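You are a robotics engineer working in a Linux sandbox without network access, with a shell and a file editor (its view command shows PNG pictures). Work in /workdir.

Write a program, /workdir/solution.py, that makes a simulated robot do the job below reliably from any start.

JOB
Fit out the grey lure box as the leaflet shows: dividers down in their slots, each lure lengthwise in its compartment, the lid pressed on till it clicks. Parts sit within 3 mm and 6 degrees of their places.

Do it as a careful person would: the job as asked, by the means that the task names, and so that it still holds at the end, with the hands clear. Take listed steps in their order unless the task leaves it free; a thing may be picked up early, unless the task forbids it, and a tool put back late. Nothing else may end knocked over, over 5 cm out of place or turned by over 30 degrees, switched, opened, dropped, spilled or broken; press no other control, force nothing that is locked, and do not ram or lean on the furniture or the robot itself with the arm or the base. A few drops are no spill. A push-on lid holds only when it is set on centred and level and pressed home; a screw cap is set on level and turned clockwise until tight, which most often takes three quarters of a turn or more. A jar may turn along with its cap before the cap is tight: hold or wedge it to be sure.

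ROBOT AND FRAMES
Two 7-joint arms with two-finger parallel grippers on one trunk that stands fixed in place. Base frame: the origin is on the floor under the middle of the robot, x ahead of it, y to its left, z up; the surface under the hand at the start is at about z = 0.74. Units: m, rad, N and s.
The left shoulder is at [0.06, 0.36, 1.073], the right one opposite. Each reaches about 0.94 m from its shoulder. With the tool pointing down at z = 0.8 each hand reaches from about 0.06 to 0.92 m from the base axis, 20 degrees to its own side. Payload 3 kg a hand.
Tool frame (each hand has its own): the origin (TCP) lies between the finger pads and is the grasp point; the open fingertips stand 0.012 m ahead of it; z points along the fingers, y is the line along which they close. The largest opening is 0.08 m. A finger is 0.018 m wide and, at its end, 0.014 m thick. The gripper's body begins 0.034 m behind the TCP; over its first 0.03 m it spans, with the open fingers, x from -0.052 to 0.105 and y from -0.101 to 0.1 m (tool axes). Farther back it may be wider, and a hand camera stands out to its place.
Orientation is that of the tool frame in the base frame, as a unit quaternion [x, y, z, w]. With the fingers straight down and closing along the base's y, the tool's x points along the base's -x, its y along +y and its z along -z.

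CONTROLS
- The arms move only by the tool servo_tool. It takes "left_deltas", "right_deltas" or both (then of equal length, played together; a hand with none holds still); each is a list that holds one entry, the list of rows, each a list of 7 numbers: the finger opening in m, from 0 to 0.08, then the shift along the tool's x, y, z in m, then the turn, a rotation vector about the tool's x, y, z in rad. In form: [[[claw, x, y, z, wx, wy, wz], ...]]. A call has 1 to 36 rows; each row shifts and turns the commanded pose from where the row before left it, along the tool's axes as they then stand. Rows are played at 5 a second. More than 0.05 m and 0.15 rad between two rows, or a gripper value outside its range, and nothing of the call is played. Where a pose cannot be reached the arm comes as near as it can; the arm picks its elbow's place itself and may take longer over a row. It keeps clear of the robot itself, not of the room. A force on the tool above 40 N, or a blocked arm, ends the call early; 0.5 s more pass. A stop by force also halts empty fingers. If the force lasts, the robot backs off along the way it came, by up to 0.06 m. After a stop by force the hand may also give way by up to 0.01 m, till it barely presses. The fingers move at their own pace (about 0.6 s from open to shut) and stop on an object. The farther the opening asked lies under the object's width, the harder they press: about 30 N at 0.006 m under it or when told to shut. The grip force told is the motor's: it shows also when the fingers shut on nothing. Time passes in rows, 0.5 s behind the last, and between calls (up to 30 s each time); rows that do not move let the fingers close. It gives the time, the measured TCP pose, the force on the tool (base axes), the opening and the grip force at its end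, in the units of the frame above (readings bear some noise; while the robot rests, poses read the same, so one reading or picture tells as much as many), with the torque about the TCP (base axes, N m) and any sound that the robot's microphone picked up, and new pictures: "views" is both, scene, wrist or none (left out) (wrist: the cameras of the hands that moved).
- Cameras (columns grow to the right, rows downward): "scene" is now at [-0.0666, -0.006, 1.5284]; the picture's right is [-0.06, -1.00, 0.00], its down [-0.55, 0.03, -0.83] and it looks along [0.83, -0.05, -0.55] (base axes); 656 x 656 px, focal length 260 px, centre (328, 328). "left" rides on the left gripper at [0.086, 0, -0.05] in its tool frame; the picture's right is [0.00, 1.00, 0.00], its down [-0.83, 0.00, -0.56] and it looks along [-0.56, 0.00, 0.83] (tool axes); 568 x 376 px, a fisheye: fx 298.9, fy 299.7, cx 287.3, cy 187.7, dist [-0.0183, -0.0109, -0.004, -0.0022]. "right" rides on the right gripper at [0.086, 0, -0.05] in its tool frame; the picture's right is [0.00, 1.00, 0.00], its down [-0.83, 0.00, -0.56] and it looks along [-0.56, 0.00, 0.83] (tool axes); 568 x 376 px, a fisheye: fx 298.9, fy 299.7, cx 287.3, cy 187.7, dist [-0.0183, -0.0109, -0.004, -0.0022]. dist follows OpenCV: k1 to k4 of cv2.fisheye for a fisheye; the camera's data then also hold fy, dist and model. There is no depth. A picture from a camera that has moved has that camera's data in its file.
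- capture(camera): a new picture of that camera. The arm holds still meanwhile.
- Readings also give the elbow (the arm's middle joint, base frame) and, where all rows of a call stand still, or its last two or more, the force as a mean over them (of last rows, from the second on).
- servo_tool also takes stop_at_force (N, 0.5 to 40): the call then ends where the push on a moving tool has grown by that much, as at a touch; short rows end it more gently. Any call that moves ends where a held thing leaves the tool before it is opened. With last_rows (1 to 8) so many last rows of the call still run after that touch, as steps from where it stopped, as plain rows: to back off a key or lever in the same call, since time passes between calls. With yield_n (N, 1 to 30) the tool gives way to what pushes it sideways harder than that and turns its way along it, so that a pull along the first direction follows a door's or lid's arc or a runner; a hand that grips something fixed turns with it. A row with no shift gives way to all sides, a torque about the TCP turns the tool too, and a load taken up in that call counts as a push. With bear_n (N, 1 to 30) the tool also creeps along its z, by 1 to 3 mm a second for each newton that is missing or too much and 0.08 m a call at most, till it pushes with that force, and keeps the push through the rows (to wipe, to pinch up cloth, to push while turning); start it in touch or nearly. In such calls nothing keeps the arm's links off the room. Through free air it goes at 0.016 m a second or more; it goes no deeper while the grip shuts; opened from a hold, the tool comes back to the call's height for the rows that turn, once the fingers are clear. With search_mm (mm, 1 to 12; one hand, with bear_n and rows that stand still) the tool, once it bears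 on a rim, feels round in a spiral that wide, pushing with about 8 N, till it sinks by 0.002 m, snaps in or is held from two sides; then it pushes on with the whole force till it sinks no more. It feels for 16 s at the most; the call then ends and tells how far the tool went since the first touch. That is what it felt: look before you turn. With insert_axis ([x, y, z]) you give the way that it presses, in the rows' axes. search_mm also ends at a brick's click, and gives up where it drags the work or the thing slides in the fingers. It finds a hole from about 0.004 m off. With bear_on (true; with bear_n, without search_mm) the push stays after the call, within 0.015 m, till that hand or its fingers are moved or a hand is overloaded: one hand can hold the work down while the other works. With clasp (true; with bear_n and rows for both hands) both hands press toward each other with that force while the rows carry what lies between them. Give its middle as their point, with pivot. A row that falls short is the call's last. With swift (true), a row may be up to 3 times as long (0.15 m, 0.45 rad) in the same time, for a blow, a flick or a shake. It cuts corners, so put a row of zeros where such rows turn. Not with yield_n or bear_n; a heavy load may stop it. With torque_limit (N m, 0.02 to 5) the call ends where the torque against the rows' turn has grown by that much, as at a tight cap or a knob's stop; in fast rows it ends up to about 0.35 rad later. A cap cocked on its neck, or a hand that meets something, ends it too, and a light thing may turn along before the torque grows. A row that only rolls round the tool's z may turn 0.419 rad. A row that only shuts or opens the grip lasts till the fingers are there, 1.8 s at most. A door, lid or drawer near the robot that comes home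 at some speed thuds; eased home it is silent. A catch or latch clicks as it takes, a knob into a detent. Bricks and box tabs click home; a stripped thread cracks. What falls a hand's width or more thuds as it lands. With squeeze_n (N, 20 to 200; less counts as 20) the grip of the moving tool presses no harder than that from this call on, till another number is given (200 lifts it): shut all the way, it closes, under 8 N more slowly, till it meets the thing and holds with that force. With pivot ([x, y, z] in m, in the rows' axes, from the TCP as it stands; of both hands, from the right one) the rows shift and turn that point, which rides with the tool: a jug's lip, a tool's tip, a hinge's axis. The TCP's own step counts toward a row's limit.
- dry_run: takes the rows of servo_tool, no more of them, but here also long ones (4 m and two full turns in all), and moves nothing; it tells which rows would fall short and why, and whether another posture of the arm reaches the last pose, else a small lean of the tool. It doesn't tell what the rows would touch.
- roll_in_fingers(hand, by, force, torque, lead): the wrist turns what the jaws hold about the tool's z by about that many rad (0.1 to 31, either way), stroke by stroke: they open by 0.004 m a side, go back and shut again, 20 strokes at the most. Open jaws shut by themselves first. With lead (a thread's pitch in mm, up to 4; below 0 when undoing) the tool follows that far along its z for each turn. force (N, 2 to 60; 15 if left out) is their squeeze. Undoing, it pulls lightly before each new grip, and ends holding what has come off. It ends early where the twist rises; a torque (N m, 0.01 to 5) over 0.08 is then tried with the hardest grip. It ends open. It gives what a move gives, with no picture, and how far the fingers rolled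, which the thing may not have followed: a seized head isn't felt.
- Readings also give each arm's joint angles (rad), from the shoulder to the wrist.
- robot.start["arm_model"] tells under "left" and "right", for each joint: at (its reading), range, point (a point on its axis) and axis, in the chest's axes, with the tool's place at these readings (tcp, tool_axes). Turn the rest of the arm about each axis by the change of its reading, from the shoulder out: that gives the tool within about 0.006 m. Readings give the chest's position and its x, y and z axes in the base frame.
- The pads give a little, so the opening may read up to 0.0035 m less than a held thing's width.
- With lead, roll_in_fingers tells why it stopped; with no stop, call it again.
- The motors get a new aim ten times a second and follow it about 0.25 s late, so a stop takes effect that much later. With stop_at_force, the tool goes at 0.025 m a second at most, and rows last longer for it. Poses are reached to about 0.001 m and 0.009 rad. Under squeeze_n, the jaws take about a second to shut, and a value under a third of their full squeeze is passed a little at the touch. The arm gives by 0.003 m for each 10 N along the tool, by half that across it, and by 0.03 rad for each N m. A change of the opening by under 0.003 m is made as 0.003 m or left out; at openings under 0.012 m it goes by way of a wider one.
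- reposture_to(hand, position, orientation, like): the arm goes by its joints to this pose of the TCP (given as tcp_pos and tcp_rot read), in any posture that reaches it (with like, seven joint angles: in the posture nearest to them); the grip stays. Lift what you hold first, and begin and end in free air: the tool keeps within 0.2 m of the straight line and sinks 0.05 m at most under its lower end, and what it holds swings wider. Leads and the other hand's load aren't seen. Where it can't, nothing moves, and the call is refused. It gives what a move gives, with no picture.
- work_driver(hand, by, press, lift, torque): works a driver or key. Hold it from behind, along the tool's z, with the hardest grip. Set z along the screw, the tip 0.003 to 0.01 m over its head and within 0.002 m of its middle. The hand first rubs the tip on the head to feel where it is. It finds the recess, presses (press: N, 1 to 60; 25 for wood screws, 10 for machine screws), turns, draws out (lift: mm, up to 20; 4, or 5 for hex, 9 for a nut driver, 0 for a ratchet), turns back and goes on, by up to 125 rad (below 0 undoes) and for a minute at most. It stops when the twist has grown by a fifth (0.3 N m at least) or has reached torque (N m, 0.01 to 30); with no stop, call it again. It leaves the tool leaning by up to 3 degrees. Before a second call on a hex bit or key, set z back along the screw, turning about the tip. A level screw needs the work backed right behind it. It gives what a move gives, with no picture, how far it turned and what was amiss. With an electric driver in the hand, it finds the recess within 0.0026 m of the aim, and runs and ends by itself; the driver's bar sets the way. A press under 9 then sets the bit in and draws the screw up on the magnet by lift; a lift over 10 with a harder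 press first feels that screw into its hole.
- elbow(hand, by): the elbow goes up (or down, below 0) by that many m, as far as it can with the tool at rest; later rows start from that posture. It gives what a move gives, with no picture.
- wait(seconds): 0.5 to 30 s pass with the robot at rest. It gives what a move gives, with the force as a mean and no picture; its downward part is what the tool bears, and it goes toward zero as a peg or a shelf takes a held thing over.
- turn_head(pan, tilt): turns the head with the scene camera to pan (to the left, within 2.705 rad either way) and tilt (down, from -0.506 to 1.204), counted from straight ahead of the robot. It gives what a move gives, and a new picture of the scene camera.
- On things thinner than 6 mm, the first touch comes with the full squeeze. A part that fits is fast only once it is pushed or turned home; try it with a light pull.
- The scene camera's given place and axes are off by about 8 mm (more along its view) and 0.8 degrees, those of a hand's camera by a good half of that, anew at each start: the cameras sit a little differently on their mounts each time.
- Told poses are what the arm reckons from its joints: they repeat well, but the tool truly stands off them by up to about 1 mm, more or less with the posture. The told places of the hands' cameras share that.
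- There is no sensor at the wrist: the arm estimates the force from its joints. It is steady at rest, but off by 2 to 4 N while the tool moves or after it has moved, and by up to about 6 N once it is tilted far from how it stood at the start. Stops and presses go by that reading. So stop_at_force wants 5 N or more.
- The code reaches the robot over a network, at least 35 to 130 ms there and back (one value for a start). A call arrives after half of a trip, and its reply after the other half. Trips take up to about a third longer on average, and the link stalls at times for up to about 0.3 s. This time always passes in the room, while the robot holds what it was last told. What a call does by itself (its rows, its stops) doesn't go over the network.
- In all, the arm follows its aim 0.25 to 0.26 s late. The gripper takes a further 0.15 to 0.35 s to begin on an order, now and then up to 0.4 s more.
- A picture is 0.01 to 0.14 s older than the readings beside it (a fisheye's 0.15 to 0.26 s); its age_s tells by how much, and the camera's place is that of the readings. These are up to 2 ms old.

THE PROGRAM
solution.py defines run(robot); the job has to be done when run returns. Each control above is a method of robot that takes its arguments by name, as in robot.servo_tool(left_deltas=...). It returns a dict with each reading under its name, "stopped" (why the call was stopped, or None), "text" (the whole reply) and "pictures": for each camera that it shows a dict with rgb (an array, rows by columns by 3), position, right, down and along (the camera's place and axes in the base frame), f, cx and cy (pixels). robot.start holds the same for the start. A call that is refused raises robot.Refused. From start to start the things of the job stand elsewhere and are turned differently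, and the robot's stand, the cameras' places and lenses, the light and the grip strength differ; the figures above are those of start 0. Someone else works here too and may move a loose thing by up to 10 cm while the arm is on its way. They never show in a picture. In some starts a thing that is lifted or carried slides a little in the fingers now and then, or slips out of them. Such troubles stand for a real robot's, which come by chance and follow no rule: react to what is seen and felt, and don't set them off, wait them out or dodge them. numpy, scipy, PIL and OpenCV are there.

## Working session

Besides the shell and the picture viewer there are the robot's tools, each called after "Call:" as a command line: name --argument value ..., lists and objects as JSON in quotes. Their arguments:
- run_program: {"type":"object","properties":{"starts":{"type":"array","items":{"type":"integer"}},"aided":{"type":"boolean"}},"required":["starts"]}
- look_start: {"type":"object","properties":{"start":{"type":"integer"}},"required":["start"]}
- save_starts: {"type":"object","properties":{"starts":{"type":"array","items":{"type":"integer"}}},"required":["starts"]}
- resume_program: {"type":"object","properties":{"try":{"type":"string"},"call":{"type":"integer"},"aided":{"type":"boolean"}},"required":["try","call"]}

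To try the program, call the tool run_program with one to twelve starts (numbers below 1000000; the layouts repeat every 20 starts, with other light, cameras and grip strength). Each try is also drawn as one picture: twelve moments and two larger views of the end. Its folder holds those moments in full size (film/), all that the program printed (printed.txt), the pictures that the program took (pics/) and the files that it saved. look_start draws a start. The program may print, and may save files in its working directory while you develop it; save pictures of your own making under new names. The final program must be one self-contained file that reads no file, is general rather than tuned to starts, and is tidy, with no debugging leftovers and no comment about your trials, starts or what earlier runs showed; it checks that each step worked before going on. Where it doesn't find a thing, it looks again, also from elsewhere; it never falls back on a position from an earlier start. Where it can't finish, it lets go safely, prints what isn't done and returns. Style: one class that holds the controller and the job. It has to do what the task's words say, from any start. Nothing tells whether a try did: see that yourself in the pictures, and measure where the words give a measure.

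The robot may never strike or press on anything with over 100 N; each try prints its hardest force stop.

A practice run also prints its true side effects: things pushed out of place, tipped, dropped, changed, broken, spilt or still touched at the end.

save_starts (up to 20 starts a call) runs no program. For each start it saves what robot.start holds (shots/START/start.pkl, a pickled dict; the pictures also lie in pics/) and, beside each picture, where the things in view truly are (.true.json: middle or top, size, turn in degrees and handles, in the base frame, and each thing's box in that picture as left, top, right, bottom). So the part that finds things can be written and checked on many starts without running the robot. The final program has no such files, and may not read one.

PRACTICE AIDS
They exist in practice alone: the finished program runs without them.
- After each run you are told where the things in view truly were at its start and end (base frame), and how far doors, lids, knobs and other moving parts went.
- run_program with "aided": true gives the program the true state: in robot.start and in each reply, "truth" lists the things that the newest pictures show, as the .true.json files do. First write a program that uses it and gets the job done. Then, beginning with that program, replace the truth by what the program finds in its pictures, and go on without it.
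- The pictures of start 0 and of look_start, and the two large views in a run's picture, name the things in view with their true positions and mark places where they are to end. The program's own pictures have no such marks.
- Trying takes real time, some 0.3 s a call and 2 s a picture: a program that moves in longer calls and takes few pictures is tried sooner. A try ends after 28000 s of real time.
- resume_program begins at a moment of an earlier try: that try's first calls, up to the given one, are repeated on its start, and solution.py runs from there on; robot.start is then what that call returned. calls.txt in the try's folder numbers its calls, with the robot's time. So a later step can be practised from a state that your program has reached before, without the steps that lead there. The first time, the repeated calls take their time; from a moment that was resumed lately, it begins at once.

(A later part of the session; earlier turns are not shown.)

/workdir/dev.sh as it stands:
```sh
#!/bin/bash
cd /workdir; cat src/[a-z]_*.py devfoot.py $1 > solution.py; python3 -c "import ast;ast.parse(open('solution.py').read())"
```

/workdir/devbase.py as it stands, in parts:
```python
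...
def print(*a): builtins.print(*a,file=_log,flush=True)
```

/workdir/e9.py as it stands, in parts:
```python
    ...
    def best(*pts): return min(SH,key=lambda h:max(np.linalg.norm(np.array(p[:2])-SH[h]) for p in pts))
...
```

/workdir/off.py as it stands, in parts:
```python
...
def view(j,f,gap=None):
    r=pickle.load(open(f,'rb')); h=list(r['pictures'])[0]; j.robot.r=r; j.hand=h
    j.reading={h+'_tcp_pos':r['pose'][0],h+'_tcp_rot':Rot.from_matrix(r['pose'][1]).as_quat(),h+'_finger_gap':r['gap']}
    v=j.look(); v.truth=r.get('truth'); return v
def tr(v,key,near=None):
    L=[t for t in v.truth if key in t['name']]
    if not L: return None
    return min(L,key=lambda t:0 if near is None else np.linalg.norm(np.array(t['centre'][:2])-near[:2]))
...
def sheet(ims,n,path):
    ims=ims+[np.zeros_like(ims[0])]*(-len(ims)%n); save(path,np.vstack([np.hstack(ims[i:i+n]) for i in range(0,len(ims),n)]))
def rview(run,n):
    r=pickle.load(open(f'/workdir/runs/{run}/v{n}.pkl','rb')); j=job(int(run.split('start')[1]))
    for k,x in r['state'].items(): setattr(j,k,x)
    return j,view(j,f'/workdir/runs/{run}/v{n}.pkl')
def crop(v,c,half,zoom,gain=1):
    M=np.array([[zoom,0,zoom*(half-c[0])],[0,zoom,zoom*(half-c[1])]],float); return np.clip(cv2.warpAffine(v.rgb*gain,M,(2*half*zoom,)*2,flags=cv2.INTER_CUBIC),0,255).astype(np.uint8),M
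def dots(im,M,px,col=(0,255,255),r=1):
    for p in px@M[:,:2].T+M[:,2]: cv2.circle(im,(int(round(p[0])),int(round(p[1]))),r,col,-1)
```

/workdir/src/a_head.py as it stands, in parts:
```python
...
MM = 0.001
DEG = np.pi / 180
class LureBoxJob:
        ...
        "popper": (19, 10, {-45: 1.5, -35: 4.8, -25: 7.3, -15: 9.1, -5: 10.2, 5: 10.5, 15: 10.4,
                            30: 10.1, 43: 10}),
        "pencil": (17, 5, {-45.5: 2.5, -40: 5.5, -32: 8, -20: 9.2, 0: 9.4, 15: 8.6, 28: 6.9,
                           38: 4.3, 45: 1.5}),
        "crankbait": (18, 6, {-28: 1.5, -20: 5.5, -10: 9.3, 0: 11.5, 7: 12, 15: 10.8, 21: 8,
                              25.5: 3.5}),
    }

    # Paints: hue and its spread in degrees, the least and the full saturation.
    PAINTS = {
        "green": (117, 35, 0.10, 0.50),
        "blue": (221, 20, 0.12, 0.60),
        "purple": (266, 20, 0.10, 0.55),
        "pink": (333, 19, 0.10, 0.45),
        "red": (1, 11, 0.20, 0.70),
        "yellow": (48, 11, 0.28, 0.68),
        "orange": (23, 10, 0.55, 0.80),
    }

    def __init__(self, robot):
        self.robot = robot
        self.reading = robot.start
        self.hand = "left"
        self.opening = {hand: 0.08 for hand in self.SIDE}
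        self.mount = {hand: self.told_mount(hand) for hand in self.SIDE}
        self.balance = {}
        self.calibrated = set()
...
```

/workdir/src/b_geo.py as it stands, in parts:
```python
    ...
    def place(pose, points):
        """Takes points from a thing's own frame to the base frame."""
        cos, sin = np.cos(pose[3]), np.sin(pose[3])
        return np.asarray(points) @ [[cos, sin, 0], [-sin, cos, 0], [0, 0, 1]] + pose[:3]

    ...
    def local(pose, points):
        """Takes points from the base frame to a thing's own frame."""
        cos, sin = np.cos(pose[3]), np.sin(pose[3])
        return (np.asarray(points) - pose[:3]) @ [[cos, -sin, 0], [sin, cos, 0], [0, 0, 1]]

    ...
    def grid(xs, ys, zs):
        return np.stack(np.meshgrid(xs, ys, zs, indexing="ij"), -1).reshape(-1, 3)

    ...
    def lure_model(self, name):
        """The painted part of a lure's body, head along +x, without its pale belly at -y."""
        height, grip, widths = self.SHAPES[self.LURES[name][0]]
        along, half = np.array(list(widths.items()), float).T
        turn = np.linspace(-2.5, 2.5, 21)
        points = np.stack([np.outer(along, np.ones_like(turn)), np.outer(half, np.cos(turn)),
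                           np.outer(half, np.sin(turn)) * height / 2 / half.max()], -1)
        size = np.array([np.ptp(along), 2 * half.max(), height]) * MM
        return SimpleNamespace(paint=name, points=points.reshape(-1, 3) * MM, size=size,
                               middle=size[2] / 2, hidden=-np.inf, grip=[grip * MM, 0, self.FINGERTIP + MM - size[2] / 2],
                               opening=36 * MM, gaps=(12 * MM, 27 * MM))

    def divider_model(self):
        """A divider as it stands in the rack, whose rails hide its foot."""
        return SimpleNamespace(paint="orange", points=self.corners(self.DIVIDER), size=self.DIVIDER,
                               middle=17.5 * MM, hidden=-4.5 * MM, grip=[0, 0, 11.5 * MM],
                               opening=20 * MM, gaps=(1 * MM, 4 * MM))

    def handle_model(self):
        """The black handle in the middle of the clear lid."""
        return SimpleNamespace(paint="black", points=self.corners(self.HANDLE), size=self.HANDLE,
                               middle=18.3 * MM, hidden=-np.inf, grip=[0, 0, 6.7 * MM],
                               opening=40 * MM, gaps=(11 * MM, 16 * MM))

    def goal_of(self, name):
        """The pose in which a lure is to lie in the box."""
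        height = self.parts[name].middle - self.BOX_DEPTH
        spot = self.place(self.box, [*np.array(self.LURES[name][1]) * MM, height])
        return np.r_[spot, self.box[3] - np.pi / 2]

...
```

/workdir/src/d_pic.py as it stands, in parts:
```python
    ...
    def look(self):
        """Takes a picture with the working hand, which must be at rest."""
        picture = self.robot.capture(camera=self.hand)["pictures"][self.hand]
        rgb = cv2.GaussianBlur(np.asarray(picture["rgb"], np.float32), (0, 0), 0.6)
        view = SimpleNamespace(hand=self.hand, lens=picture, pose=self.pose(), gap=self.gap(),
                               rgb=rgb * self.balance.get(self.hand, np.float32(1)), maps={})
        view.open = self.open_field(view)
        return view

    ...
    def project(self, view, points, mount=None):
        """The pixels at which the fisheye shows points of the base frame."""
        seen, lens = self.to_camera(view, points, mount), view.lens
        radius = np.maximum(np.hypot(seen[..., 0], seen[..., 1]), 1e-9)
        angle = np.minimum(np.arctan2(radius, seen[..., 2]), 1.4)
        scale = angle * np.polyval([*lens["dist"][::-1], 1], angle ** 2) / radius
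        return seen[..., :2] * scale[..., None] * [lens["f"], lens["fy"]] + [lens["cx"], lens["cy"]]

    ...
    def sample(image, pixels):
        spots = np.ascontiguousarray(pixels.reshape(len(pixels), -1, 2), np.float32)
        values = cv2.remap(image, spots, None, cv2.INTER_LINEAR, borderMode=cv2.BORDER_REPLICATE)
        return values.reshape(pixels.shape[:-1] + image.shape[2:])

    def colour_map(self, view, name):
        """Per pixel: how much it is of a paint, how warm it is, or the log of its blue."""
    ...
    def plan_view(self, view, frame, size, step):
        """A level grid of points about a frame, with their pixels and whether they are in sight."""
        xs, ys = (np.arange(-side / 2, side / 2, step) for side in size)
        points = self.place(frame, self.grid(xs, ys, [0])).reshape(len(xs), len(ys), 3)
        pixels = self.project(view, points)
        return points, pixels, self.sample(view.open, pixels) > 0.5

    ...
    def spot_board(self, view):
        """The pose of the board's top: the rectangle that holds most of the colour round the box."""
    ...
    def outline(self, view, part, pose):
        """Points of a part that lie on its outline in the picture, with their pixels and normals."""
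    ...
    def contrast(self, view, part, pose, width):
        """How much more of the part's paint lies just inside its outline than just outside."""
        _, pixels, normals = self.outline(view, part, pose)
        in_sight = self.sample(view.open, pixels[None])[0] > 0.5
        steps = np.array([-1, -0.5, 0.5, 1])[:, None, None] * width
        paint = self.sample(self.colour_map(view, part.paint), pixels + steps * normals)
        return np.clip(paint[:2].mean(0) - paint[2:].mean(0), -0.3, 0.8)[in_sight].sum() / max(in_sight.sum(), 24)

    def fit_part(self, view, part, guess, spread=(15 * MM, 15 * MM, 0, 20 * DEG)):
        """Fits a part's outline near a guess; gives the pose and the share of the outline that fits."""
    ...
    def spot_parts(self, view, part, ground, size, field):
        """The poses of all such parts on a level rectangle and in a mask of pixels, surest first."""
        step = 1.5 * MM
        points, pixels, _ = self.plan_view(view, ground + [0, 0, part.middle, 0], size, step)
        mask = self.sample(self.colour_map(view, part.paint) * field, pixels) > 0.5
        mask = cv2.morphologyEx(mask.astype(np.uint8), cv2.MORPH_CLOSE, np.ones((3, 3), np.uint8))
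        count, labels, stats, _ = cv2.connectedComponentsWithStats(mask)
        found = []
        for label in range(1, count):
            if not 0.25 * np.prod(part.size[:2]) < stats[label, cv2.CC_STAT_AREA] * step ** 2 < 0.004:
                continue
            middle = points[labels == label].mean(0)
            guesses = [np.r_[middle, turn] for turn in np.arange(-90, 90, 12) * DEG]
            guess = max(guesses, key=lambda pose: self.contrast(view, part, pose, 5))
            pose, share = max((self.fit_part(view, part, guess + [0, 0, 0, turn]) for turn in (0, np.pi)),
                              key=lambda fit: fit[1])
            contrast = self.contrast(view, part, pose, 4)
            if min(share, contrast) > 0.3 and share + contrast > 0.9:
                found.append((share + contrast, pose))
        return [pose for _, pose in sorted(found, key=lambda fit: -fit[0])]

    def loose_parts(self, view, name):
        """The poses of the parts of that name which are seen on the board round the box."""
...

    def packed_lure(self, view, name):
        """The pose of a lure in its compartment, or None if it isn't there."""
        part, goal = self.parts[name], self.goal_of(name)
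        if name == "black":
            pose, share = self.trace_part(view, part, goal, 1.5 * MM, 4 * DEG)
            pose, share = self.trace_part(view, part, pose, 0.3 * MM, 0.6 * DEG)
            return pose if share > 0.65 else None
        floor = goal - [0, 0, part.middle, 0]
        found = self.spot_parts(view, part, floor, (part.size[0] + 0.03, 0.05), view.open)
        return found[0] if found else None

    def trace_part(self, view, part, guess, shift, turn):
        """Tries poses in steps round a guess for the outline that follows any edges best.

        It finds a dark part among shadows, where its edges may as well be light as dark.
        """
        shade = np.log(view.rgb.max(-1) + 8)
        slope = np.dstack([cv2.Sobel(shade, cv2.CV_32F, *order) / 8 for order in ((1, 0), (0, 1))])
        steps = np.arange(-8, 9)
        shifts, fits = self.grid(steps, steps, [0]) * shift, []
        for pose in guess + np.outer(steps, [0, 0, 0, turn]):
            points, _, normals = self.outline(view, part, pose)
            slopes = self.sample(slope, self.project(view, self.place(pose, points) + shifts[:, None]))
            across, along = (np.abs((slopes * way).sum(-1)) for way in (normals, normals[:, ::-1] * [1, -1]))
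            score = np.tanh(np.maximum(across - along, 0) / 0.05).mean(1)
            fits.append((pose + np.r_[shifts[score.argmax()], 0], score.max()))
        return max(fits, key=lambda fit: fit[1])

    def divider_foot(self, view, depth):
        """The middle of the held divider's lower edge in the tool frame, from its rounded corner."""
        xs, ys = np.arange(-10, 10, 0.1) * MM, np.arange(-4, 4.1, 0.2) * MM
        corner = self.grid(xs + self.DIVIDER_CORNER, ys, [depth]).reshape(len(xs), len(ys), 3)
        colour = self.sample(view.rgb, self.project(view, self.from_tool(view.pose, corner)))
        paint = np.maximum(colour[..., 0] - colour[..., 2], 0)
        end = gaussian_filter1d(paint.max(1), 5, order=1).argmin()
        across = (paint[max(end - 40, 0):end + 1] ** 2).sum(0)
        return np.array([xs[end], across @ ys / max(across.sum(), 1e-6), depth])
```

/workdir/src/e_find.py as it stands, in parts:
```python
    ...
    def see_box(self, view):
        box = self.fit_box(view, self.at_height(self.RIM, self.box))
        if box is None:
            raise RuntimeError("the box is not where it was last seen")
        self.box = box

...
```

View /workdir/runs/024_start0/film.png

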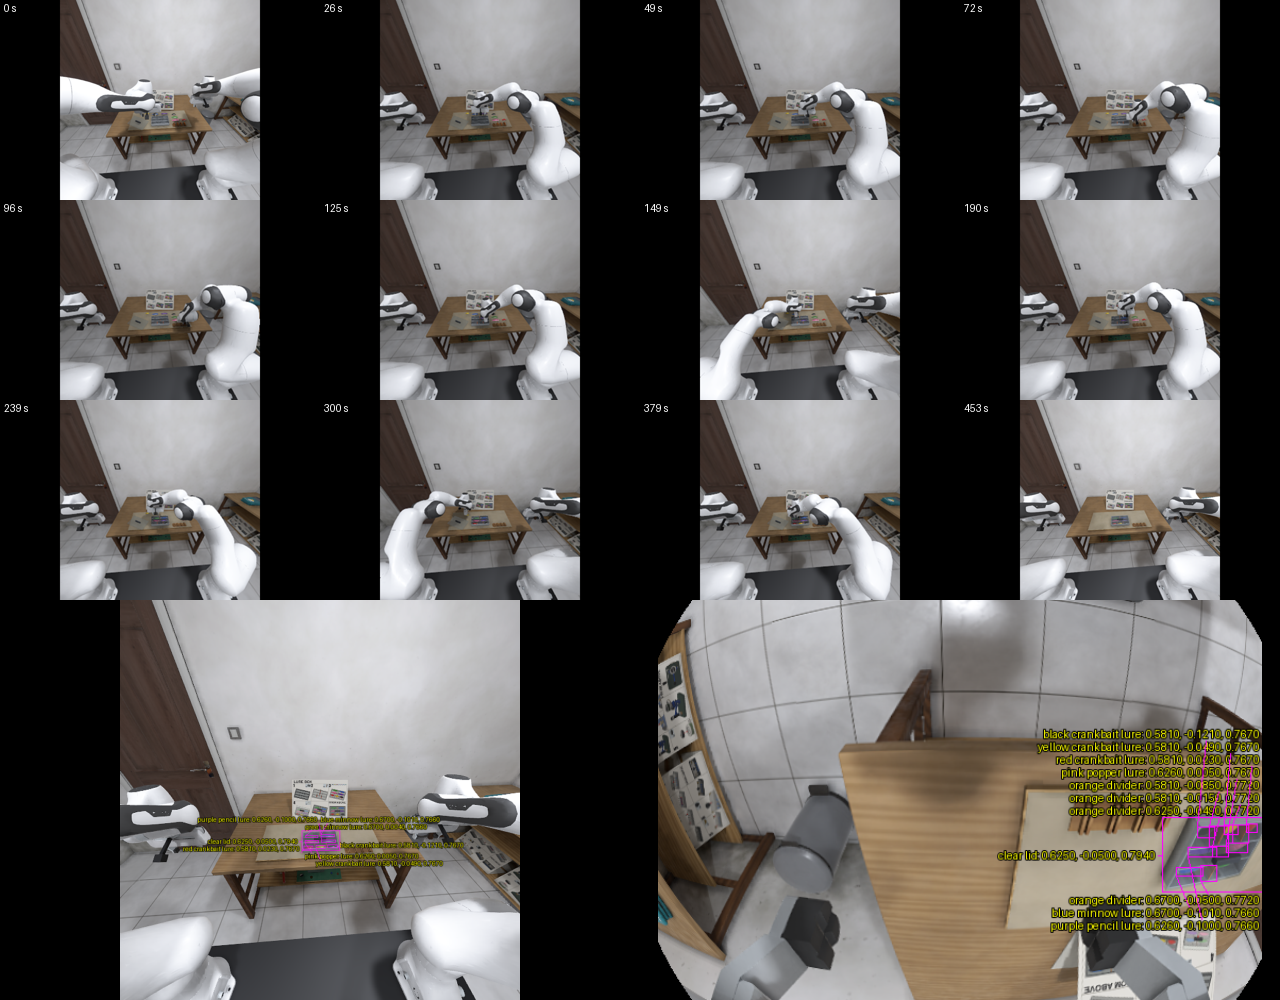

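```bash
cd /workdir && sed -n '/pack_lure/,$p' runs/024_start0/log.txt | grep -v see_box | cut -c1-190; grep -n -A8 'pack_lure' runs/024_start6/log.txt | head -12 | cut -c1-200; grep spot_board runs/024_*/log.txt
```

```text
> pack_lure (purple) t 108.3 right
 - find (purple) = [131.2 -71.6 762.5 -89.6] 
 - pick_up (purple, [131.2 -71.6 762.5 -89.6]) = [130.7 -71.4 762.5 -89.5] gap 0.0183
 - seat_in_hand (v30, purple, [   -4.5     0.5     4.4 -3141.6]) = ([   -5.7     0.6     4.4 -3141.6], 0.5251) TRUE est-true [-1.2  0.3  0.5] rel.box [130. -70.] yaw -177.0 tilt 90 z [0.754,
 - seat_in_hand (v31, purple, [   -5.7     0.6     4.4 -3141.6]) = ([   -4.6     0.5     4.4 -3141.6], 0.6696) TRUE est-true [-1.  -1.4 -0.1] rel.box [ -1. -52.] yaw -27.0 tilt 90 z [0.801, 
 - packed_lure (v32, purple) = [  1.1 -51.4 767.3 -84.1] err [0.6 1.6 0.  5.4] TRUE est-true [-1.5 -3.2  1.3] rel.box [  1. -48.] yaw -157.0 tilt 90 z [0.758, 0.775]
< pack_lure  = True 
> pack_lure (blue) t 132.1 right
 - find (blue) = [130.9  59.2 762.  -89.9] 
 - pick_up (blue, [130.9  59.2 762.  -89.9]) = [130.9  59.  762.  -89.7] gap 0.0203
 - seat_in_hand (v35, blue, [ 9.7  0.3  5.2 -0. ]) = ([ 9.4 -0.3  5.2 -0. ], 0.6364) TRUE est-true [-0.2 -1.   0. ] rel.box [129.  60.] yaw 0.0 tilt 90 z [0.754, 0.77]
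 - seat_in_hand (v36, blue, [ 9.4 -0.3  5.2 -0. ]) = ([ 9.9 -0.3  5.2 -0. ], 0.6193) TRUE est-true [ 0.3 -1.   0.4] rel.box [ 43. -50.] yaw 81.0 tilt 91 z [0.802, 0.819]
 - packed_lure (v37, blue) = [ 43.6 -57.3 767.2 -89.8] err [-1.3 -4.6  0.  -0.2] TRUE est-true [-0.2 -0.8  1.2] rel.box [ 43. -56.] yaw 161.0 tilt 90 z [0.758, 0.774]
< pack_lure  = True 
> pack_lure (black) t 168.0 right
 - find (black) = [ 110.4 -195.5  763.   -88.7] 
 - pick_up (black, [ 110.4 -195.5  763.   -88.7]) = [ 109.9 -195.6  763.   -90.2] gap 0.0234
 - seat_in_hand (v40, black, [   -5.6    -0.5     3.7 -3141.6]) = ([   -7.9     1.1     3.7 -3141.6], 0.476) TRUE est-true [-1.4  2.2  0. ] rel.box [ 109. -195.] yaw -164.0 tilt 90 z [0.754,
 - seat_in_hand (v41, black, [   -7.9     1.1     3.7 -3141.6]) = ([   -7.8    -1.7     3.7 -3141.6], 0.3876) TRUE est-true [ 0.9  1.3 -0.6] rel.box [-45. -69.] yaw -165.0 tilt 90 z [0.802, 
 - packed_lure (v42, black) = [-37.9 -77.1 767.8 -73.5] err [ 6. -6.  0. 16.] TRUE est-true [ 1.8 -4.2  0.8] rel.box [-41. -72.] yaw -157.0 tilt 90 z [0.758, 0.776]
< pack_lure  = True 
> pack_lure (green) t 189.6 right
 - find (green) = [  55.5 -196.3  762.   -89.2] 
 - pick_up (green, [  55.5 -196.3  762.   -89.2]) = [  55.3 -195.6  762.   -89.8] gap 0.0203
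 - seat_in_hand (v45, green, [  -10.3     0.      5.1 -3141.6]) = ([  -11.7     0.5     5.1 -3141.6], 0.651) TRUE est-true [-1.6  1.7  0. ] rel.box [  55. -195.] yaw 175.0 tilt 90 z [0.754, 
 - seat_in_hand (v46, green, [  -11.7     0.5     5.1 -3141.6]) = ([  -11.7     0.4     5.1 -3141.6], 0.651) TRUE est-true [-0.8  1.3 -0.4] rel.box [43. 53.] yaw 160.0 tilt 90 z [0.802, 0.81
 - packed_lure (v47, green) = [ 43.7  45.7 766.1 -89.8] err [-0.6 -7.5 -0.  -0. ] TRUE est-true [-1.5 -1.3  0.1] rel.box [44. 46.] yaw 105.0 tilt 90 z [0.758, 0.774]
< pack_lure  = True 
> pack_lure (pink) t 212.4 right
 - find (pink) = [   1.1 -194.7  763.5  -89.4] 
 - pick_up (pink, [   1.1 -194.7  763.5  -89.4]) = [  -0.1 -194.3  763.5  -89.5] gap 0.0203
 - seat_in_hand (v50, pink, [   -9.5     0.2     3.3 -3141.6]) = ([   -9.9     0.4     3.3 -3141.6], 0.5147) TRUE est-true [-1.5  0.1  0.5] rel.box [   0. -195.] yaw 4.0 tilt 90 z [0.754, 0.
 - seat_in_hand (v51, pink, [   -9.9     0.4     3.3 -3141.6]) = ([   -9.2     0.3     3.3 -3141.6], 0.5326) TRUE est-true [-1.5 -0.6  0.2] rel.box [ 0. 53.] yaw 160.0 tilt 90 z [0.803, 0.82
 - packed_lure (v52, pink) = [ -2.4  49.  768.1 263.8] err [ -2.   -4.   -0.  353.4] TRUE est-true [-0.9 -2.1  1.1] rel.box [-2. 50.] yaw -73.0 tilt 90 z [0.758, 0.777]
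< pack_lure  = True 
> pack_lure (red) t 238.7 right
 - find (red) = [  -0.2 -304.5  763.   -90.5] 
 - pick_up (red, [  -0.2 -304.5  763.   -90.5]) = [  -0.9 -304.   763.   -87.7] gap 0.0234
 - seat_in_hand (v55, red, [   -5.7     0.2     3.9 -3141.6]) = ([   -7.2     1.2     3.9 -3141.6], 0.4238) TRUE est-true [-2.5  1.5  0. ] rel.box [   0. -305.] yaw 169.0 tilt 90 z [0.754, 0
 - seat_in_hand (v56, red, [   -7.2     1.2     3.9 -3141.6]) = ([   -7.3     0.9     3.9 -3141.6], 0.3826) TRUE est-true [-1.7  0.4 -0.4] rel.box [-44.  70.] yaw -100.0 tilt 89 z [0.802, 0.
 - packed_lure (v57, red) = [-40.7  67.2 767.9 258.4] err [  4.3  -3.2   0.  348. ] TRUE est-true [-1.1 -1.8  0.9] rel.box [-40.  68.] yaw -115.0 tilt 90 z [0.758, 0.776]
< pack_lure  = True 
> pack_lure (yellow) t 265.6 right
 - find (yellow) = [151.5 169.1 763.  -91.8] 
 > make_room (yellow, [151.5 169.1 763.  -91.8]) t 275.0 left
  - freeing_push (yellow, [151.5 169.1 763.  -91.8]) = (0.025, [788.1 117.7 756. ], [-25.    0.8   0. ], 0.01337) 
  > push ([788.1 117.7 756. ], [-25.    0.8   0. ], 0.01337) t 275.0 left
   - lower (0.768, 6, 0.015) = False at [176.2 168.1 768.6  -1.9  -0.2   0.3] F [-1.3, -1.7, 0.7] 
< pack_lure  = False 
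> pack_lure (yellow) t 285.0 left
 - find (yellow) = [127.2 169.8 763.  -94.2] 
 > make_room (yellow, [127.2 169.8 763.  -94.2]) t 286.2 left
  - freeing_push (yellow, [127.2 169.8 763.  -94.2]) = (0.01, [763.8 118.  756. ], [-10.    0.7   0. ], 0.01337) 
  > push ([763.8 118.  756. ], [-10.    0.7   0. ], 0.01337) t 286.2 left
   - lower (0.768, 6, 0.015) = False at [152.3 168.  767.8  -4.    0.    0. ] F [0.3, -1.5, 0.8] 
< pack_lure  = False 
> pack_lure (yellow) t 295.1 left
 - find (yellow) = [118.8 170.3 763.  -96.2] 
 - pick_up (yellow, [118.8 170.3 763.  -96.2]) = [117.1 171.8 763.  -93.6] gap 0.0234
 - seat_in_hand (v63, yellow, [ 6.3  0.5  4.3 -0. ]) = ([ 5.6 -0.6  4.3 -0. ], 0.559) TRUE est-true [-0.4 -0.8 -0. ] rel.box [116. 171.] yaw 168.0 tilt 90 z [0.754, 0.772]
 - seat_in_hand (v64, yellow, [ 5.6 -0.6  4.3 -0. ]) = ([ 6.  -0.6  4.3 -0. ], 0.6074) TRUE est-true [-0.2 -0.7 -0.1] rel.box [-45.   0.] yaw -171.0 tilt 90 z [0.802, 0.82]
 - packed_lure (v65, yellow) = [-45.2  -3.2 767.8 -85.3] err [-0.7 -3.1 -0.   4.6] TRUE est-true [-0.2 -0.5  0.8] rel.box [-45.  -3.] yaw -81.0 tilt 90 z [0.758, 0.776]
< pack_lure  = True 
> centre_lure (purple) t 319.4 left
 - packed_lure (v66, purple) = [  0.9 -51.1 768.1 -84.1] err [ 0.8  1.9 -0.   5.7] TRUE est-true [-0.4 -3.   2.1] rel.box [  1. -48.] yaw -68.0 tilt 90 z [0.758, 0.775]
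 > drag (purple, [  0.9 -51.1 768.1 -84.1], [  0.1 -53.  768.1 -89.8]) t 321.0 left
  - lower (0.7836, 5, 0.003) = True at [  1.3 -51.7 787.4   3.3   0.1   0.2] F [-0.6, 1.2, 0.5] 
< centre_lure  = False 
> centre_lure (purple) t 329.3 left
 - packed_lure (v67, purple) = [  0.2 -53.1 767.  -90. ] err [ 0.1 -0.1 -0.  -0.2] TRUE est-true [-0.3 -1.4  1. ] rel.box [  0. -51.] yaw -73.0 tilt 90 z [0.758, 0.775]
< centre_lure  = True 
> centre_lure (blue) t 330.5 left
 - packed_lure (v68, blue) = [ 43.6 -57.  766.4 -89.5] err [-1.4 -4.4  0.   0. ] TRUE est-true [-1.8 -1.1  0.4] rel.box [ 43. -56.] yaw -73.0 tilt 90 z [0.758, 0.774]
 > drag (blue, [ 43.6 -57.  766.4 -89.5], [ 44.9 -52.6 766.4 -89.5]) t 339.8 right
  - lower (0.7814, 5, 0.003) = True at [ 44.2 -54.2 786.3   0.6  -0.    0.1] F [0.7, -0.4, -0.9] 
< centre_lure  = False 
> centre_lure (blue) t 348.8 right
 - packed_lure (v69, blue) = [ 45.4 -52.4 767.1 -89.5] err [ 0.4  0.2 -0.  -0. ] TRUE est-true [-1.4 -1.8  1.1] rel.box [ 45. -51.] yaw -75.0 tilt 90 z [0.758, 0.774]
< centre_lure  = True 
> centre_lure (black) t 350.2 right
 - packed_lure (v70, black) = [-55.  -82.3 767.5 -78.3] err [-10.8 -11.4   0.   11.4] TRUE est-true [-15.4  -9.5   0.5] rel.box [-41. -72.] yaw -66.0 tilt 90 z [0.758, 0.776]
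 > drag (black, [-55.  -82.3 767.5 -78.3], [-44.2 -70.9 767.5 -89.7]) t 351.8 right
  - lower (0.7835, 5, 0.003) = True at [-51.  -78.2 788.2   5.7  -0.    0.1] F [0.7, 0.3, -1.1] 
< centre_lure  = False 
> centre_lure (black) t 360.9 right
 - packed_lure (v71, black) = [-37.3 -67.9 767.9 -85.5] err [6.9 3.  0.  4.2] TRUE est-true [-2.2  0.1  0.9] rel.box [-36. -67.] yaw -78.0 tilt 90 z [0.758, 0.776]
 > drag (black, [-37.3 -67.9 767.9 -85.5], [-44.2 -70.9 767.9 -89.7]) t 362.4 right
  - lower (0.7839, 5, 0.003) = True at [-40.  -68.6 788.4   2.4   0.   -0.5] F [2.9, 1.4, 0.0] 
< centre_lure  = False 
> centre_lure (black) t 370.6 right
 - packed_lure (v72, black) = [-44.5 -71.8 767.4 -89.8] err [-0.3 -0.9  0.   0. ] TRUE est-true [-1.6 -0.1  0.4] rel.box [-44. -71.] yaw -80.0 tilt 90 z [0.758, 0.776]
< centre_lure  = True 
> centre_lure (green) t 371.8 right
 - packed_lure (v73, green) = [ 43.8  45.2 766.4 -89.9] err [-0.5 -7.9 -0.  -0.1] TRUE est-true [-1.4 -1.9  0.4] rel.box [44. 46.] yaw -74.0 tilt 90 z [0.758, 0.774]
 > drag (green, [ 43.8  45.2 766.4 -89.9], [ 44.3  53.1 766.4 -89.8]) t 373.6 right
  - lower (0.7814, 5, 0.003) = True at [ 44.1  49.9 786.4   0.5  -0.2  -0.2] F [-1.1, 0.4, -0.9] 
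< centre_lure  = False 
> centre_lure (green) t 382.3 right
 - packed_lure (v74, green) = [ 45.   53.3 766.4 -89.7] err [0.7 0.2 0.  0.1] TRUE est-true [-0.9 -1.8  0.4] rel.box [45. 54.] yaw -75.0 tilt 90 z [0.758, 0.774]
< centre_lure  = True 
> centre_lure (pink) t 383.5 right
 - packed_lure (v75, pink) = [ -2.4  48.5 767.8 261.2] err [ -2.1  -4.5  -0.  350.9] TRUE est-true [-0.9 -1.8  0.8] rel.box [-2. 50.] yaw -98.0 tilt 90 z [0.758, 0.777]
 > drag (pink, [ -2.4  48.5 767.8 261.2], [ -0.3  53.  767.8 270.3]) t 384.9 right
  - lower (0.7843, 5, 0.003) = True at [ -1.   51.8 789.4  -4.4   0.1  -0.1] F [1.4, 0.4, -0.9] 
< centre_lure  = False 
> centre_lure (pink) t 393.3 right
 - packed_lure (v76, pink) = [  0.1  52.9 767.9 -89.6] err [ 0.4 -0.1  0.   0. ] TRUE est-true [-1.2 -2.9  0.9] rel.box [ 1. 55.] yaw -89.0 tilt 90 z [0.758, 0.777]
< centre_lure  = True 
> centre_lure (red) t 394.6 right
 - packed_lure (v77, red) = [-40.7  67.1 767.9 258.6] err [  4.3  -3.3  -0.  348.3] TRUE est-true [-1.  -2.2  0.9] rel.box [-40.  69.] yaw -93.0 tilt 90 z [0.758, 0.776]
 > drag (red, [-40.7  67.1 767.9 258.6], [-45.   70.4 767.9 270.4]) t 396.0 right
  - lower (0.7839, 5, 0.003) = True at [-42.3  68.9 788.3  -5.7   0.1  -0.1] F [2.1, -0.6, -0.5] 
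< centre_lure  = False 
> centre_lure (red) t 404.5 right
 - packed_lure (v78, red) = [-45.   71.2 767.7 -90.2] err [ 0.   0.8  0.  -0.6] TRUE est-true [-1.1 -1.6  0.7] rel.box [-44.  72.] yaw -80.0 tilt 90 z [0.758, 0.776]
< centre_lure  = True 
> centre_lure (yellow) t 405.9 right
 - packed_lure (v79, yellow) = [-45.4  -4.2 767.7 -88.2] err [-0.9 -3.9 -0.   1.5] TRUE est-true [-1.2 -0.7  0.7] rel.box [-45.  -3.] yaw -79.0 tilt 90 z [0.758, 0.776]
 > drag (yellow, [-45.4  -4.2 767.7 -88.2], [-44.5  -0.3 767.7 -89.7]) t 407.4 right
  - lower (0.7837, 5, 0.003) = True at [-44.   -2.3 788.3   0.9   0.2   0. ] F [-0.1, -0.6, -0.6] 
< centre_lure  = False 
> centre_lure (yellow) t 415.5 right
 - packed_lure (v80, yellow) = [-44.8  -0.3 767.7 -89.5] err [-0.3 -0.1  0.   0.2] TRUE est-true [-1.2 -0.6  0.7] rel.box [-44.   1.] yaw -80.0 tilt 90 z [0.758, 0.776]
< centre_lure  = True 
> close_lid () t 416.9 right
 - find (lid) = [ -0.4 272.  772.3  61.5] 
 - pick_up (lid, [ -0.4 272.  772.3  61.5]) = [  0.3 272.9 772.3  61.2] gap 0.0137
 - seat_in_hand (v83, black, [-0.1 -0.   6.8  0. ]) = ([-0.5 -0.1  6.8  0. ], 0.7621) TRUE est-true [-0.4  0.4  5.3] rel.box [  0. 273.] yaw 61.0 tilt 0 z [0.754, 0.78]
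 - seat_in_hand (v84, black, [-0.5 -0.1  6.8  0. ]) = ([-0.6 -0.   6.8  0. ], 0.7168) TRUE est-true [0.7 0.2 4.6] rel.box [-2. 45.] yaw 90.0 tilt 0 z [0.825, 0.852]
 - lower (0.7995, 6, 0.003) = True at [  0.4   0.5 807.5 -90.    0.1  -0.1] F [-0.4, -0.5, -1.2] 
  * play stopped in row 9 (left hand): the force on the tool changed by as much as was asked; the commanded pose now lies on the row's line, as far along as the tool got ['heard: snap'] [  0
 - lower (0.7875, 25, 0.002) = True at [  0.    0.3 806.3 -90.    0.    0. ] F [-2.2, 0.6, 1.0] ['heard: snap']
< close_lid  = True 
> let_go () t 446.5 left
55:> pack_lure (purple) t 95.9 left
56- - find (purple) = [130.  -70.7 762.5 -89.7] 
57- > make_room (purple, [130.  -70.7 762.5 -89.7]) t 97.6 left
58-  - freeing_push (purple, [130.  -70.7 762.5 -89.7]) = None 
59- ! make_room there is no room to grip the purple lure
60:! pack_lure there is no room to grip the purple lure
61-> let_go () t 97.6 left
62-> find_box () t 99.3 left
63-< find_box  = v28 
64:> pack_lure (purple) t 101.6 left
65- - find (purple) = [130.  -71.7 762.5 -89.7] 
66- > make_room (purple, [130.  -71.7 762.5 -89.7]) t 104.2 left
runs/024_start0/log.txt: - spot_board (v5) = [ 45.    0.1 754.    0.1] 
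runs/024_start5/log.txt: - spot_board (v5) = [ 45.   -2.  754.   -0.1] 
runs/024_start6/log.txt: - spot_board (v5) = [ 45.    2.3 754.    0.4] 
```

```bash
cd /workdir && cat > t25.py <<'E'
from off import *
ims=[]
for run in ('024_start6','024_start5'):
    j,v=rview(run,28)
    print({k:np.round(np.r_[(p[:2]-j.box[:2])*1000,np.degrees(p[3])]) for k,p in j.seen.items()})
    j,v=rview(run,27); ims.append(np.clip(v.rgb,0,255).astype(np.uint8))
sheet(ims,2,'v/o.png')
ims=[]
for n in (42,70,71,72):
    j,v=rview('024_start0',n); t=tr(v,'black'); p=j.packed_lure(v,'black'); c=j.project(v,np.array([t['centre']]))[0]
    im,M=crop(v,c,90,3,2.0); ims.append(im)
sheet(ims,2,'v/o2.png')
E
python3 t25.py
```

```text
{'lid': array([  93., -196.,   85.]), 'purple': array([130., -71., -90.]), 'blue': array([129.,  62., -90.]), 'black': array([ 111., -196.,  -89.]), 'green': array([  55., -196.,  -90.]), 'pink': array([   2., -196.,  -89.]), 'red': array([   2., -307.,  -88.]), 'yellow': array([150., 174., -92.]), 'divider': array([ -67., -166.,    0.])}
{'lid': array([  99., -188.,  -62.]), 'purple': array([134., -70., -90.]), 'blue': array([133.,  60., -92.]), 'black': array([ 109., -210.,   42.]), 'green': array([  60., -195.,  -88.]), 'pink': array([   3., -194.,  -89.]), 'red': array([   4., -306.,  -89.]), 'yellow': array([154., 173., 272.]), 'divider': array([ -66., -291.,  181.])}
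```

View /workdir/v/o.png

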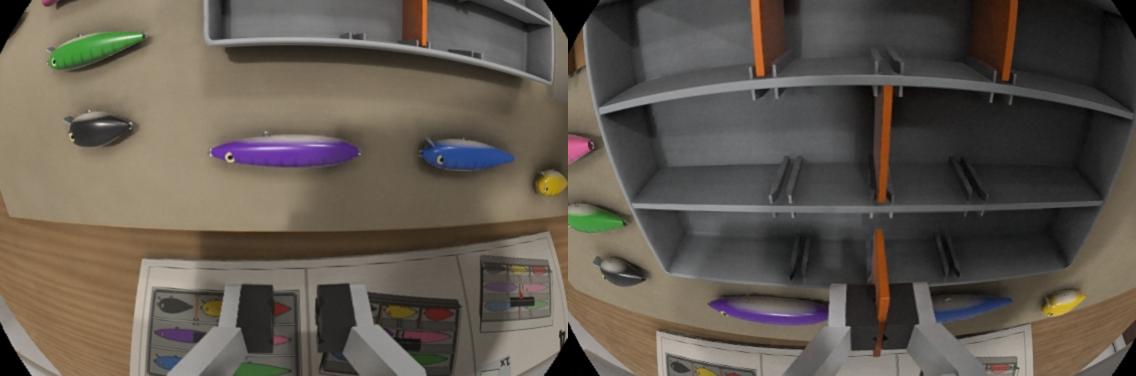

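View /workdir/v/o2.png

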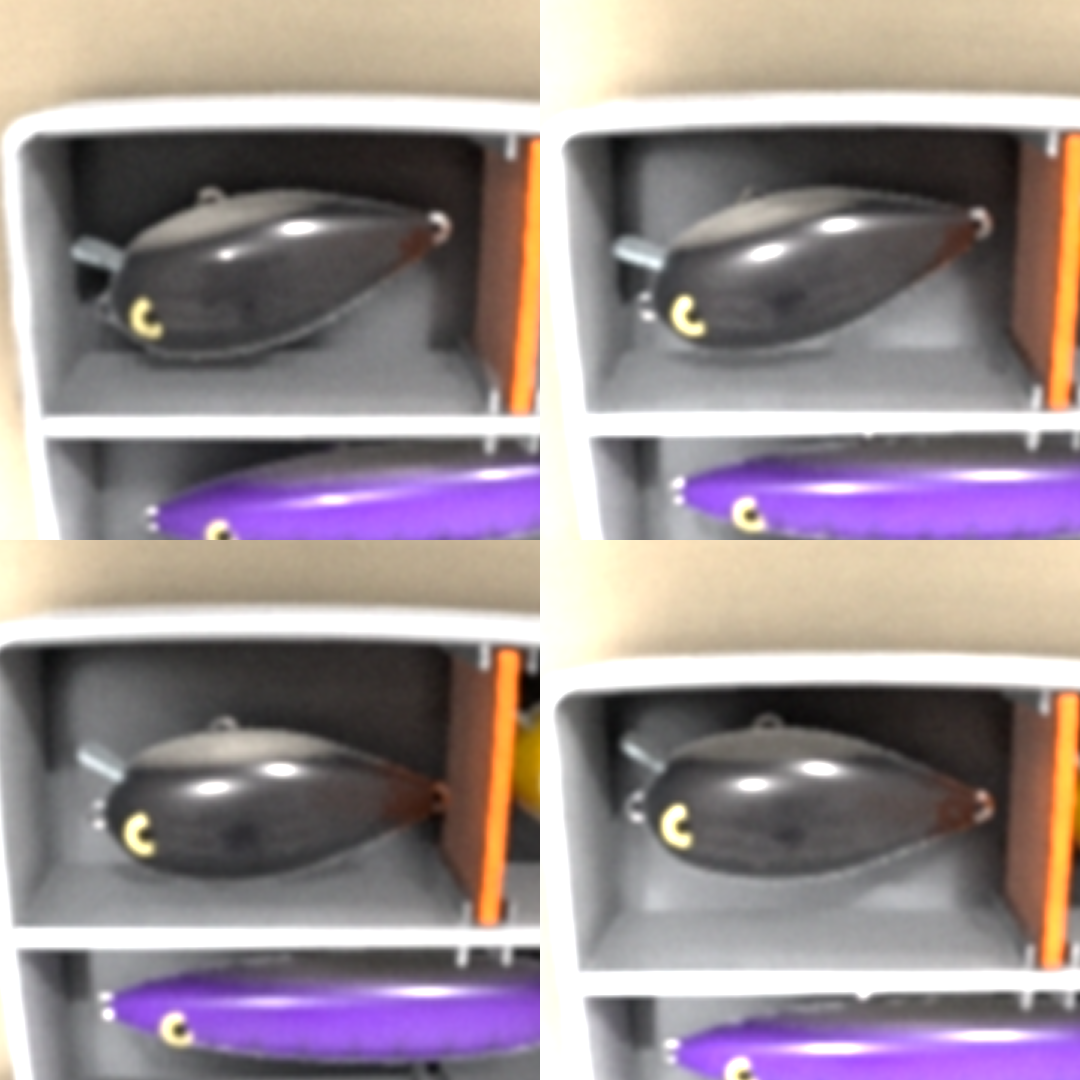

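```bash
cd /workdir && cat > t26.py <<'E'
from off import *
from scipy.ndimage import gaussian_filter
for n in (42,70,71,72):
    j,v=rview('024_start0',n); t=tr(v,'black'); bx=tr(v,'grey'); j.see_box(v); g=j.goal_of('black')
    P,px,_=j.plan_view(v,g+[0,0,0.006,0],(0.064,0.036),0.0005)
    e=gaussian_filter(j.sample(j.colour_map(v,'yellow'),px),3); i=np.unravel_index(e.argmax(),e.shape)
    c=np.array(t['centre'])-bx['centre']; 
    print(n,e.max(),np.sort(e.ravel())[-400],(P[i]-j.box[:3]-c)[:2]*1000,j.sample(v.rgb,px)[i[0]-3:i[0]+4:2,i[1]].round())
import glob
# handle against crankbait scores
def scores(j,v,name):
    out=[]
    for p in j.loose_parts(v,name):
        part=j.parts[name]; q,sh=j.fit_part(v,part,p); out.append((np.round((p[:2]-j.box[:2])*1000),round(sh,2),round(j.contrast(v,part,p,4),2)))
    return out
for run in ('024_start6','024_start5','024_start0'):
    for n in (5,6,11,27,28,29,33,38,81):
        try: j,v=rview(run,n)
        except: continue
        if j.board is None: j.board=j.spot_board(v)
        j.seen={}
        print(run,n,'lid',scores(j,v,'lid'),'black',scores(j,v,'black'))
E
python3 t26.py | sed 's/np.float64//g;s/array//g;s/np.float32//g'
```

```text
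42 0.065078974 0.00047999126 [  7.34 -21.01] [[ 31.  29.  21.]
 [ 67.  61.  40.]
 [126. 118.  82.]
 [103.  96.  68.]]
70 0.056633934 0.0003600776 [  7.45 -20.37] [[ 46.  44.  33.]
 [ 63.  58.  37.]
 [143. 135.  94.]
 [165. 155. 112.]]
71 0.06304394 0.00045443772 [  3.4  -21.85] [[ 40.  37.  27.]
 [ 68.  62.  40.]
 [144. 134.  95.]
 [141. 133.  96.]]
72 0.06806312 0.00042887966 [  2.38 -21.87] [[ 46.  42.  30.]
 [ 89.  82.  52.]
 [173. 162. 114.]
 [150. 140. 102.]]
024_start6 5 lid [(([  3., 254.]), (0.95), (0.76))] black [(([ 111., -195.]), (0.73), (0.59)), (([  9., 253.]), (0.5), (0.5))]
024_start6 6 lid [] black [(([ 112., -195.]), (0.6), (0.48))]
024_start6 11 lid [(([  93., -196.]), (0.55), (0.5))] black [(([ 111., -189.]), (0.57), (0.45))]
024_start6 27 lid [] black [(([ 111., -196.]), (0.68), (0.67))]
024_start6 28 lid [(([  4., 255.]), (0.94), (0.78))] black [(([ 111., -195.]), (0.73), (0.6)), (([ 10., 252.]), (0.52), (0.53))]
024_start6 29 lid [] black [(([ 110., -198.]), (0.68), (0.66))]
024_start6 33 lid [] black [(([ 111., -198.]), (0.68), (0.67))]
024_start6 38 lid [(([  4., 254.]), (0.9), (0.78))] black [(([ 110., -195.]), (0.76), (0.6)), (([  9., 249.]), (0.53), (0.55))]
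024_start5 5 lid [(([-41., 312.]), (0.94), (0.8))] black [(([ 110., -198.]), (0.72), (0.58)), (([-41., 325.]), (0.62), (0.58))]
024_start5 6 lid [] black [(([ 112., -194.]), (0.58), (0.52))]
024_start5 11 lid [] black [(([ 111., -191.]), (0.58), (0.54))]
024_start5 27 lid [] black []
024_start5 28 lid [(([ 112., -202.]), (0.62), (0.64))] black [(([ 114., -199.]), (0.62), (0.58))]
024_start5 29 lid [] black [(([ 112., -196.]), (0.71), (0.69))]
024_start5 33 lid [] black [(([ 111., -194.]), (0.69), (0.67))]
024_start5 38 lid [(([-38., 316.]), (0.94), (0.8))] black [(([ 111., -194.]), (0.71), (0.57)), (([-37., 329.]), (0.55), (0.58))]
024_start0 5 lid [(([ -2., 274.]), (0.97), (0.78))] black [(([ 112., -196.]), (0.76), (0.57)), (([ -7., 270.]), (0.43), (0.56))]
024_start0 6 lid [(([ -4., 277.]), (0.95), (0.66))] black [(([ 108., -201.]), (0.71), (0.57))]
024_start0 11 lid [] black [(([ 112., -195.]), (0.55), (0.53))]
024_start0 27 lid [] black [(([ 113., -197.]), (0.6), (0.5))]
024_start0 28 lid [] black [(([ 112., -198.]), (0.63), (0.65))]
024_start0 29 lid [] black []
024_start0 33 lid [] black []
024_start0 38 lid [] black [(([ 110., -195.]), (0.66), (0.59))]
024_start0 81 lid [(([ -0., 272.]), (0.95), (0.66))] black []
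```

```bash
cd /workdir && python3 - <<'E'
def sub(f,a,b,n=1):
    s=open('src/'+f).read(); assert s.count(a)>=1,(f,a); open('src/'+f,'w').write(s.replace(a,b) if n==0 else s.replace(a,b,n))
sub('a_head.py','''        "orange": (23, 10, 0.55, 0.80),
''','''        "orange": (23, 10, 0.55, 0.80),
        "eye": (50, 14, 0.12, 0.30),
''')
sub('a_head.py','''
    # Paints:''','''    CRANKBAIT_EYE = np.array([21.5, 2.5, 6]) * MM

    # Paints:''')
sub('b_geo.py','gaps=(12 * MM, 27 * MM))','gaps=(12 * MM, 27 * MM), least_fit=0.3)')
sub('b_geo.py','gaps=(1 * MM, 4 * MM))','gaps=(1 * MM, 4 * MM), least_fit=0.3)')
sub('b_geo.py','gaps=(11 * MM, 16 * MM))','gaps=(11 * MM, 16 * MM), least_fit=0.75)')
sub('d_pic.py','if min(share, contrast) > 0.3 and share + contrast > 0.9:','if share > part.least_fit and contrast > 0.3 and share + contrast > 0.9:')
s=open('src/d_pic.py').read()
a=s.index('    def packed_lure'); b=s.index('    def divider_foot')
s=s[:a]+'''    def packed_lure(self, view, name):
        """The pose of a lure in its compartment, or None if it isn't there."""
        part, goal = self.parts[name], self.goal_of(name)
        if name == "black":
            return self.packed_black_lure(view, part, goal)
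        floor = goal - [0, 0, part.middle, 0]
        found = self.spot_parts(view, part, floor, (part.size[0] + 0.03, 0.05), view.open)
        return found[0] if found else None

    def packed_black_lure(self, view, part, goal):
        """It hardly shows among the shadows, so it is found by its eye and then by any edges."""
        points, pixels, _ = self.plan_view(view, goal + [0, 0, self.CRANKBAIT_EYE[2], 0], (0.064, 0.036), 0.5 * MM)
        paint = cv2.GaussianBlur(self.sample(self.colour_map(view, "eye") * view.rgb[..., 1], pixels), (0, 0), 3)
        if paint.max() < 15:
            return None
        eye = points.reshape(-1, 3)[paint.argmax()]
        heading = goal[3] + np.pi * (self.local(goal, eye)[0] < 0)
        poses = [np.r_[self.place(np.r_[eye, yaw], -self.CRANKBAIT_EYE), yaw]
                 for yaw in heading + np.arange(-30, 31, 2) * DEG]
        shifts = self.grid(np.arange(-1.5, 1.6, 0.5), np.arange(-2, 6.1, 0.5), [0]) * MM
        return self.trace_part(view, part, poses, shifts)

    def trace_part(self, view, part, poses, shifts):
        """Of these poses and shifts, the pose whose outline follows light or dark edges best."""
        shade = np.log(view.rgb.max(-1) + 8)
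        slope = np.dstack([cv2.Sobel(shade, cv2.CV_32F, *order) / 8 for order in ((1, 0), (0, 1))])
        fits = []
        for pose in poses:
            points, _, normals = self.outline(view, part, pose)
            slopes = self.sample(slope, self.project(view, self.place(pose, points + shifts[:, None])))
            across, along = (np.abs((slopes * way).sum(-1)) for way in (normals, normals[:, ::-1] * [1, -1]))
            score = np.tanh(np.maximum(across - along, 0) / 0.05).mean(1)
            fits.append((score.max(), np.r_[self.place(pose, shifts[score.argmax()]), pose[3]]))
        return max(fits, key=lambda fit: fit[0])[1]

'''+s[b:]
open('src/d_pic.py','w').write(s)
E
cat > t26.py <<'E'
from off import *
ims=[]
for n in (42,70,71,72):
    j,v=rview('024_start0',n); t=tr(v,'black'); bx=tr(v,'grey'); j.see_box(v); g=j.goal_of('black')
    p=j.packed_lure(v,'black'); c=np.array(t['centre'])-bx['centre']
    print(n,(p[:3]-j.box[:3]-c)[:2]*1000,np.degrees(p[3]))
    im,M=crop(v,j.project(v,np.array([t['centre']]))[0],90,3,2.0); dots(im,M,j.outline(v,j.parts['black'],p)[1]); ims.append(im)
sheet(ims,2,'v/o.png')
E
python3 t26.py; ./dev.sh
```

```text
42 [-0.94  0.09] -77.47867340129686
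70 [ 0.64 -1.26] -77.71837111310963
71 [-1.19 -1.1 ] -85.74044712246501
72 [-0.21 -0.88] -89.76472708122284
```

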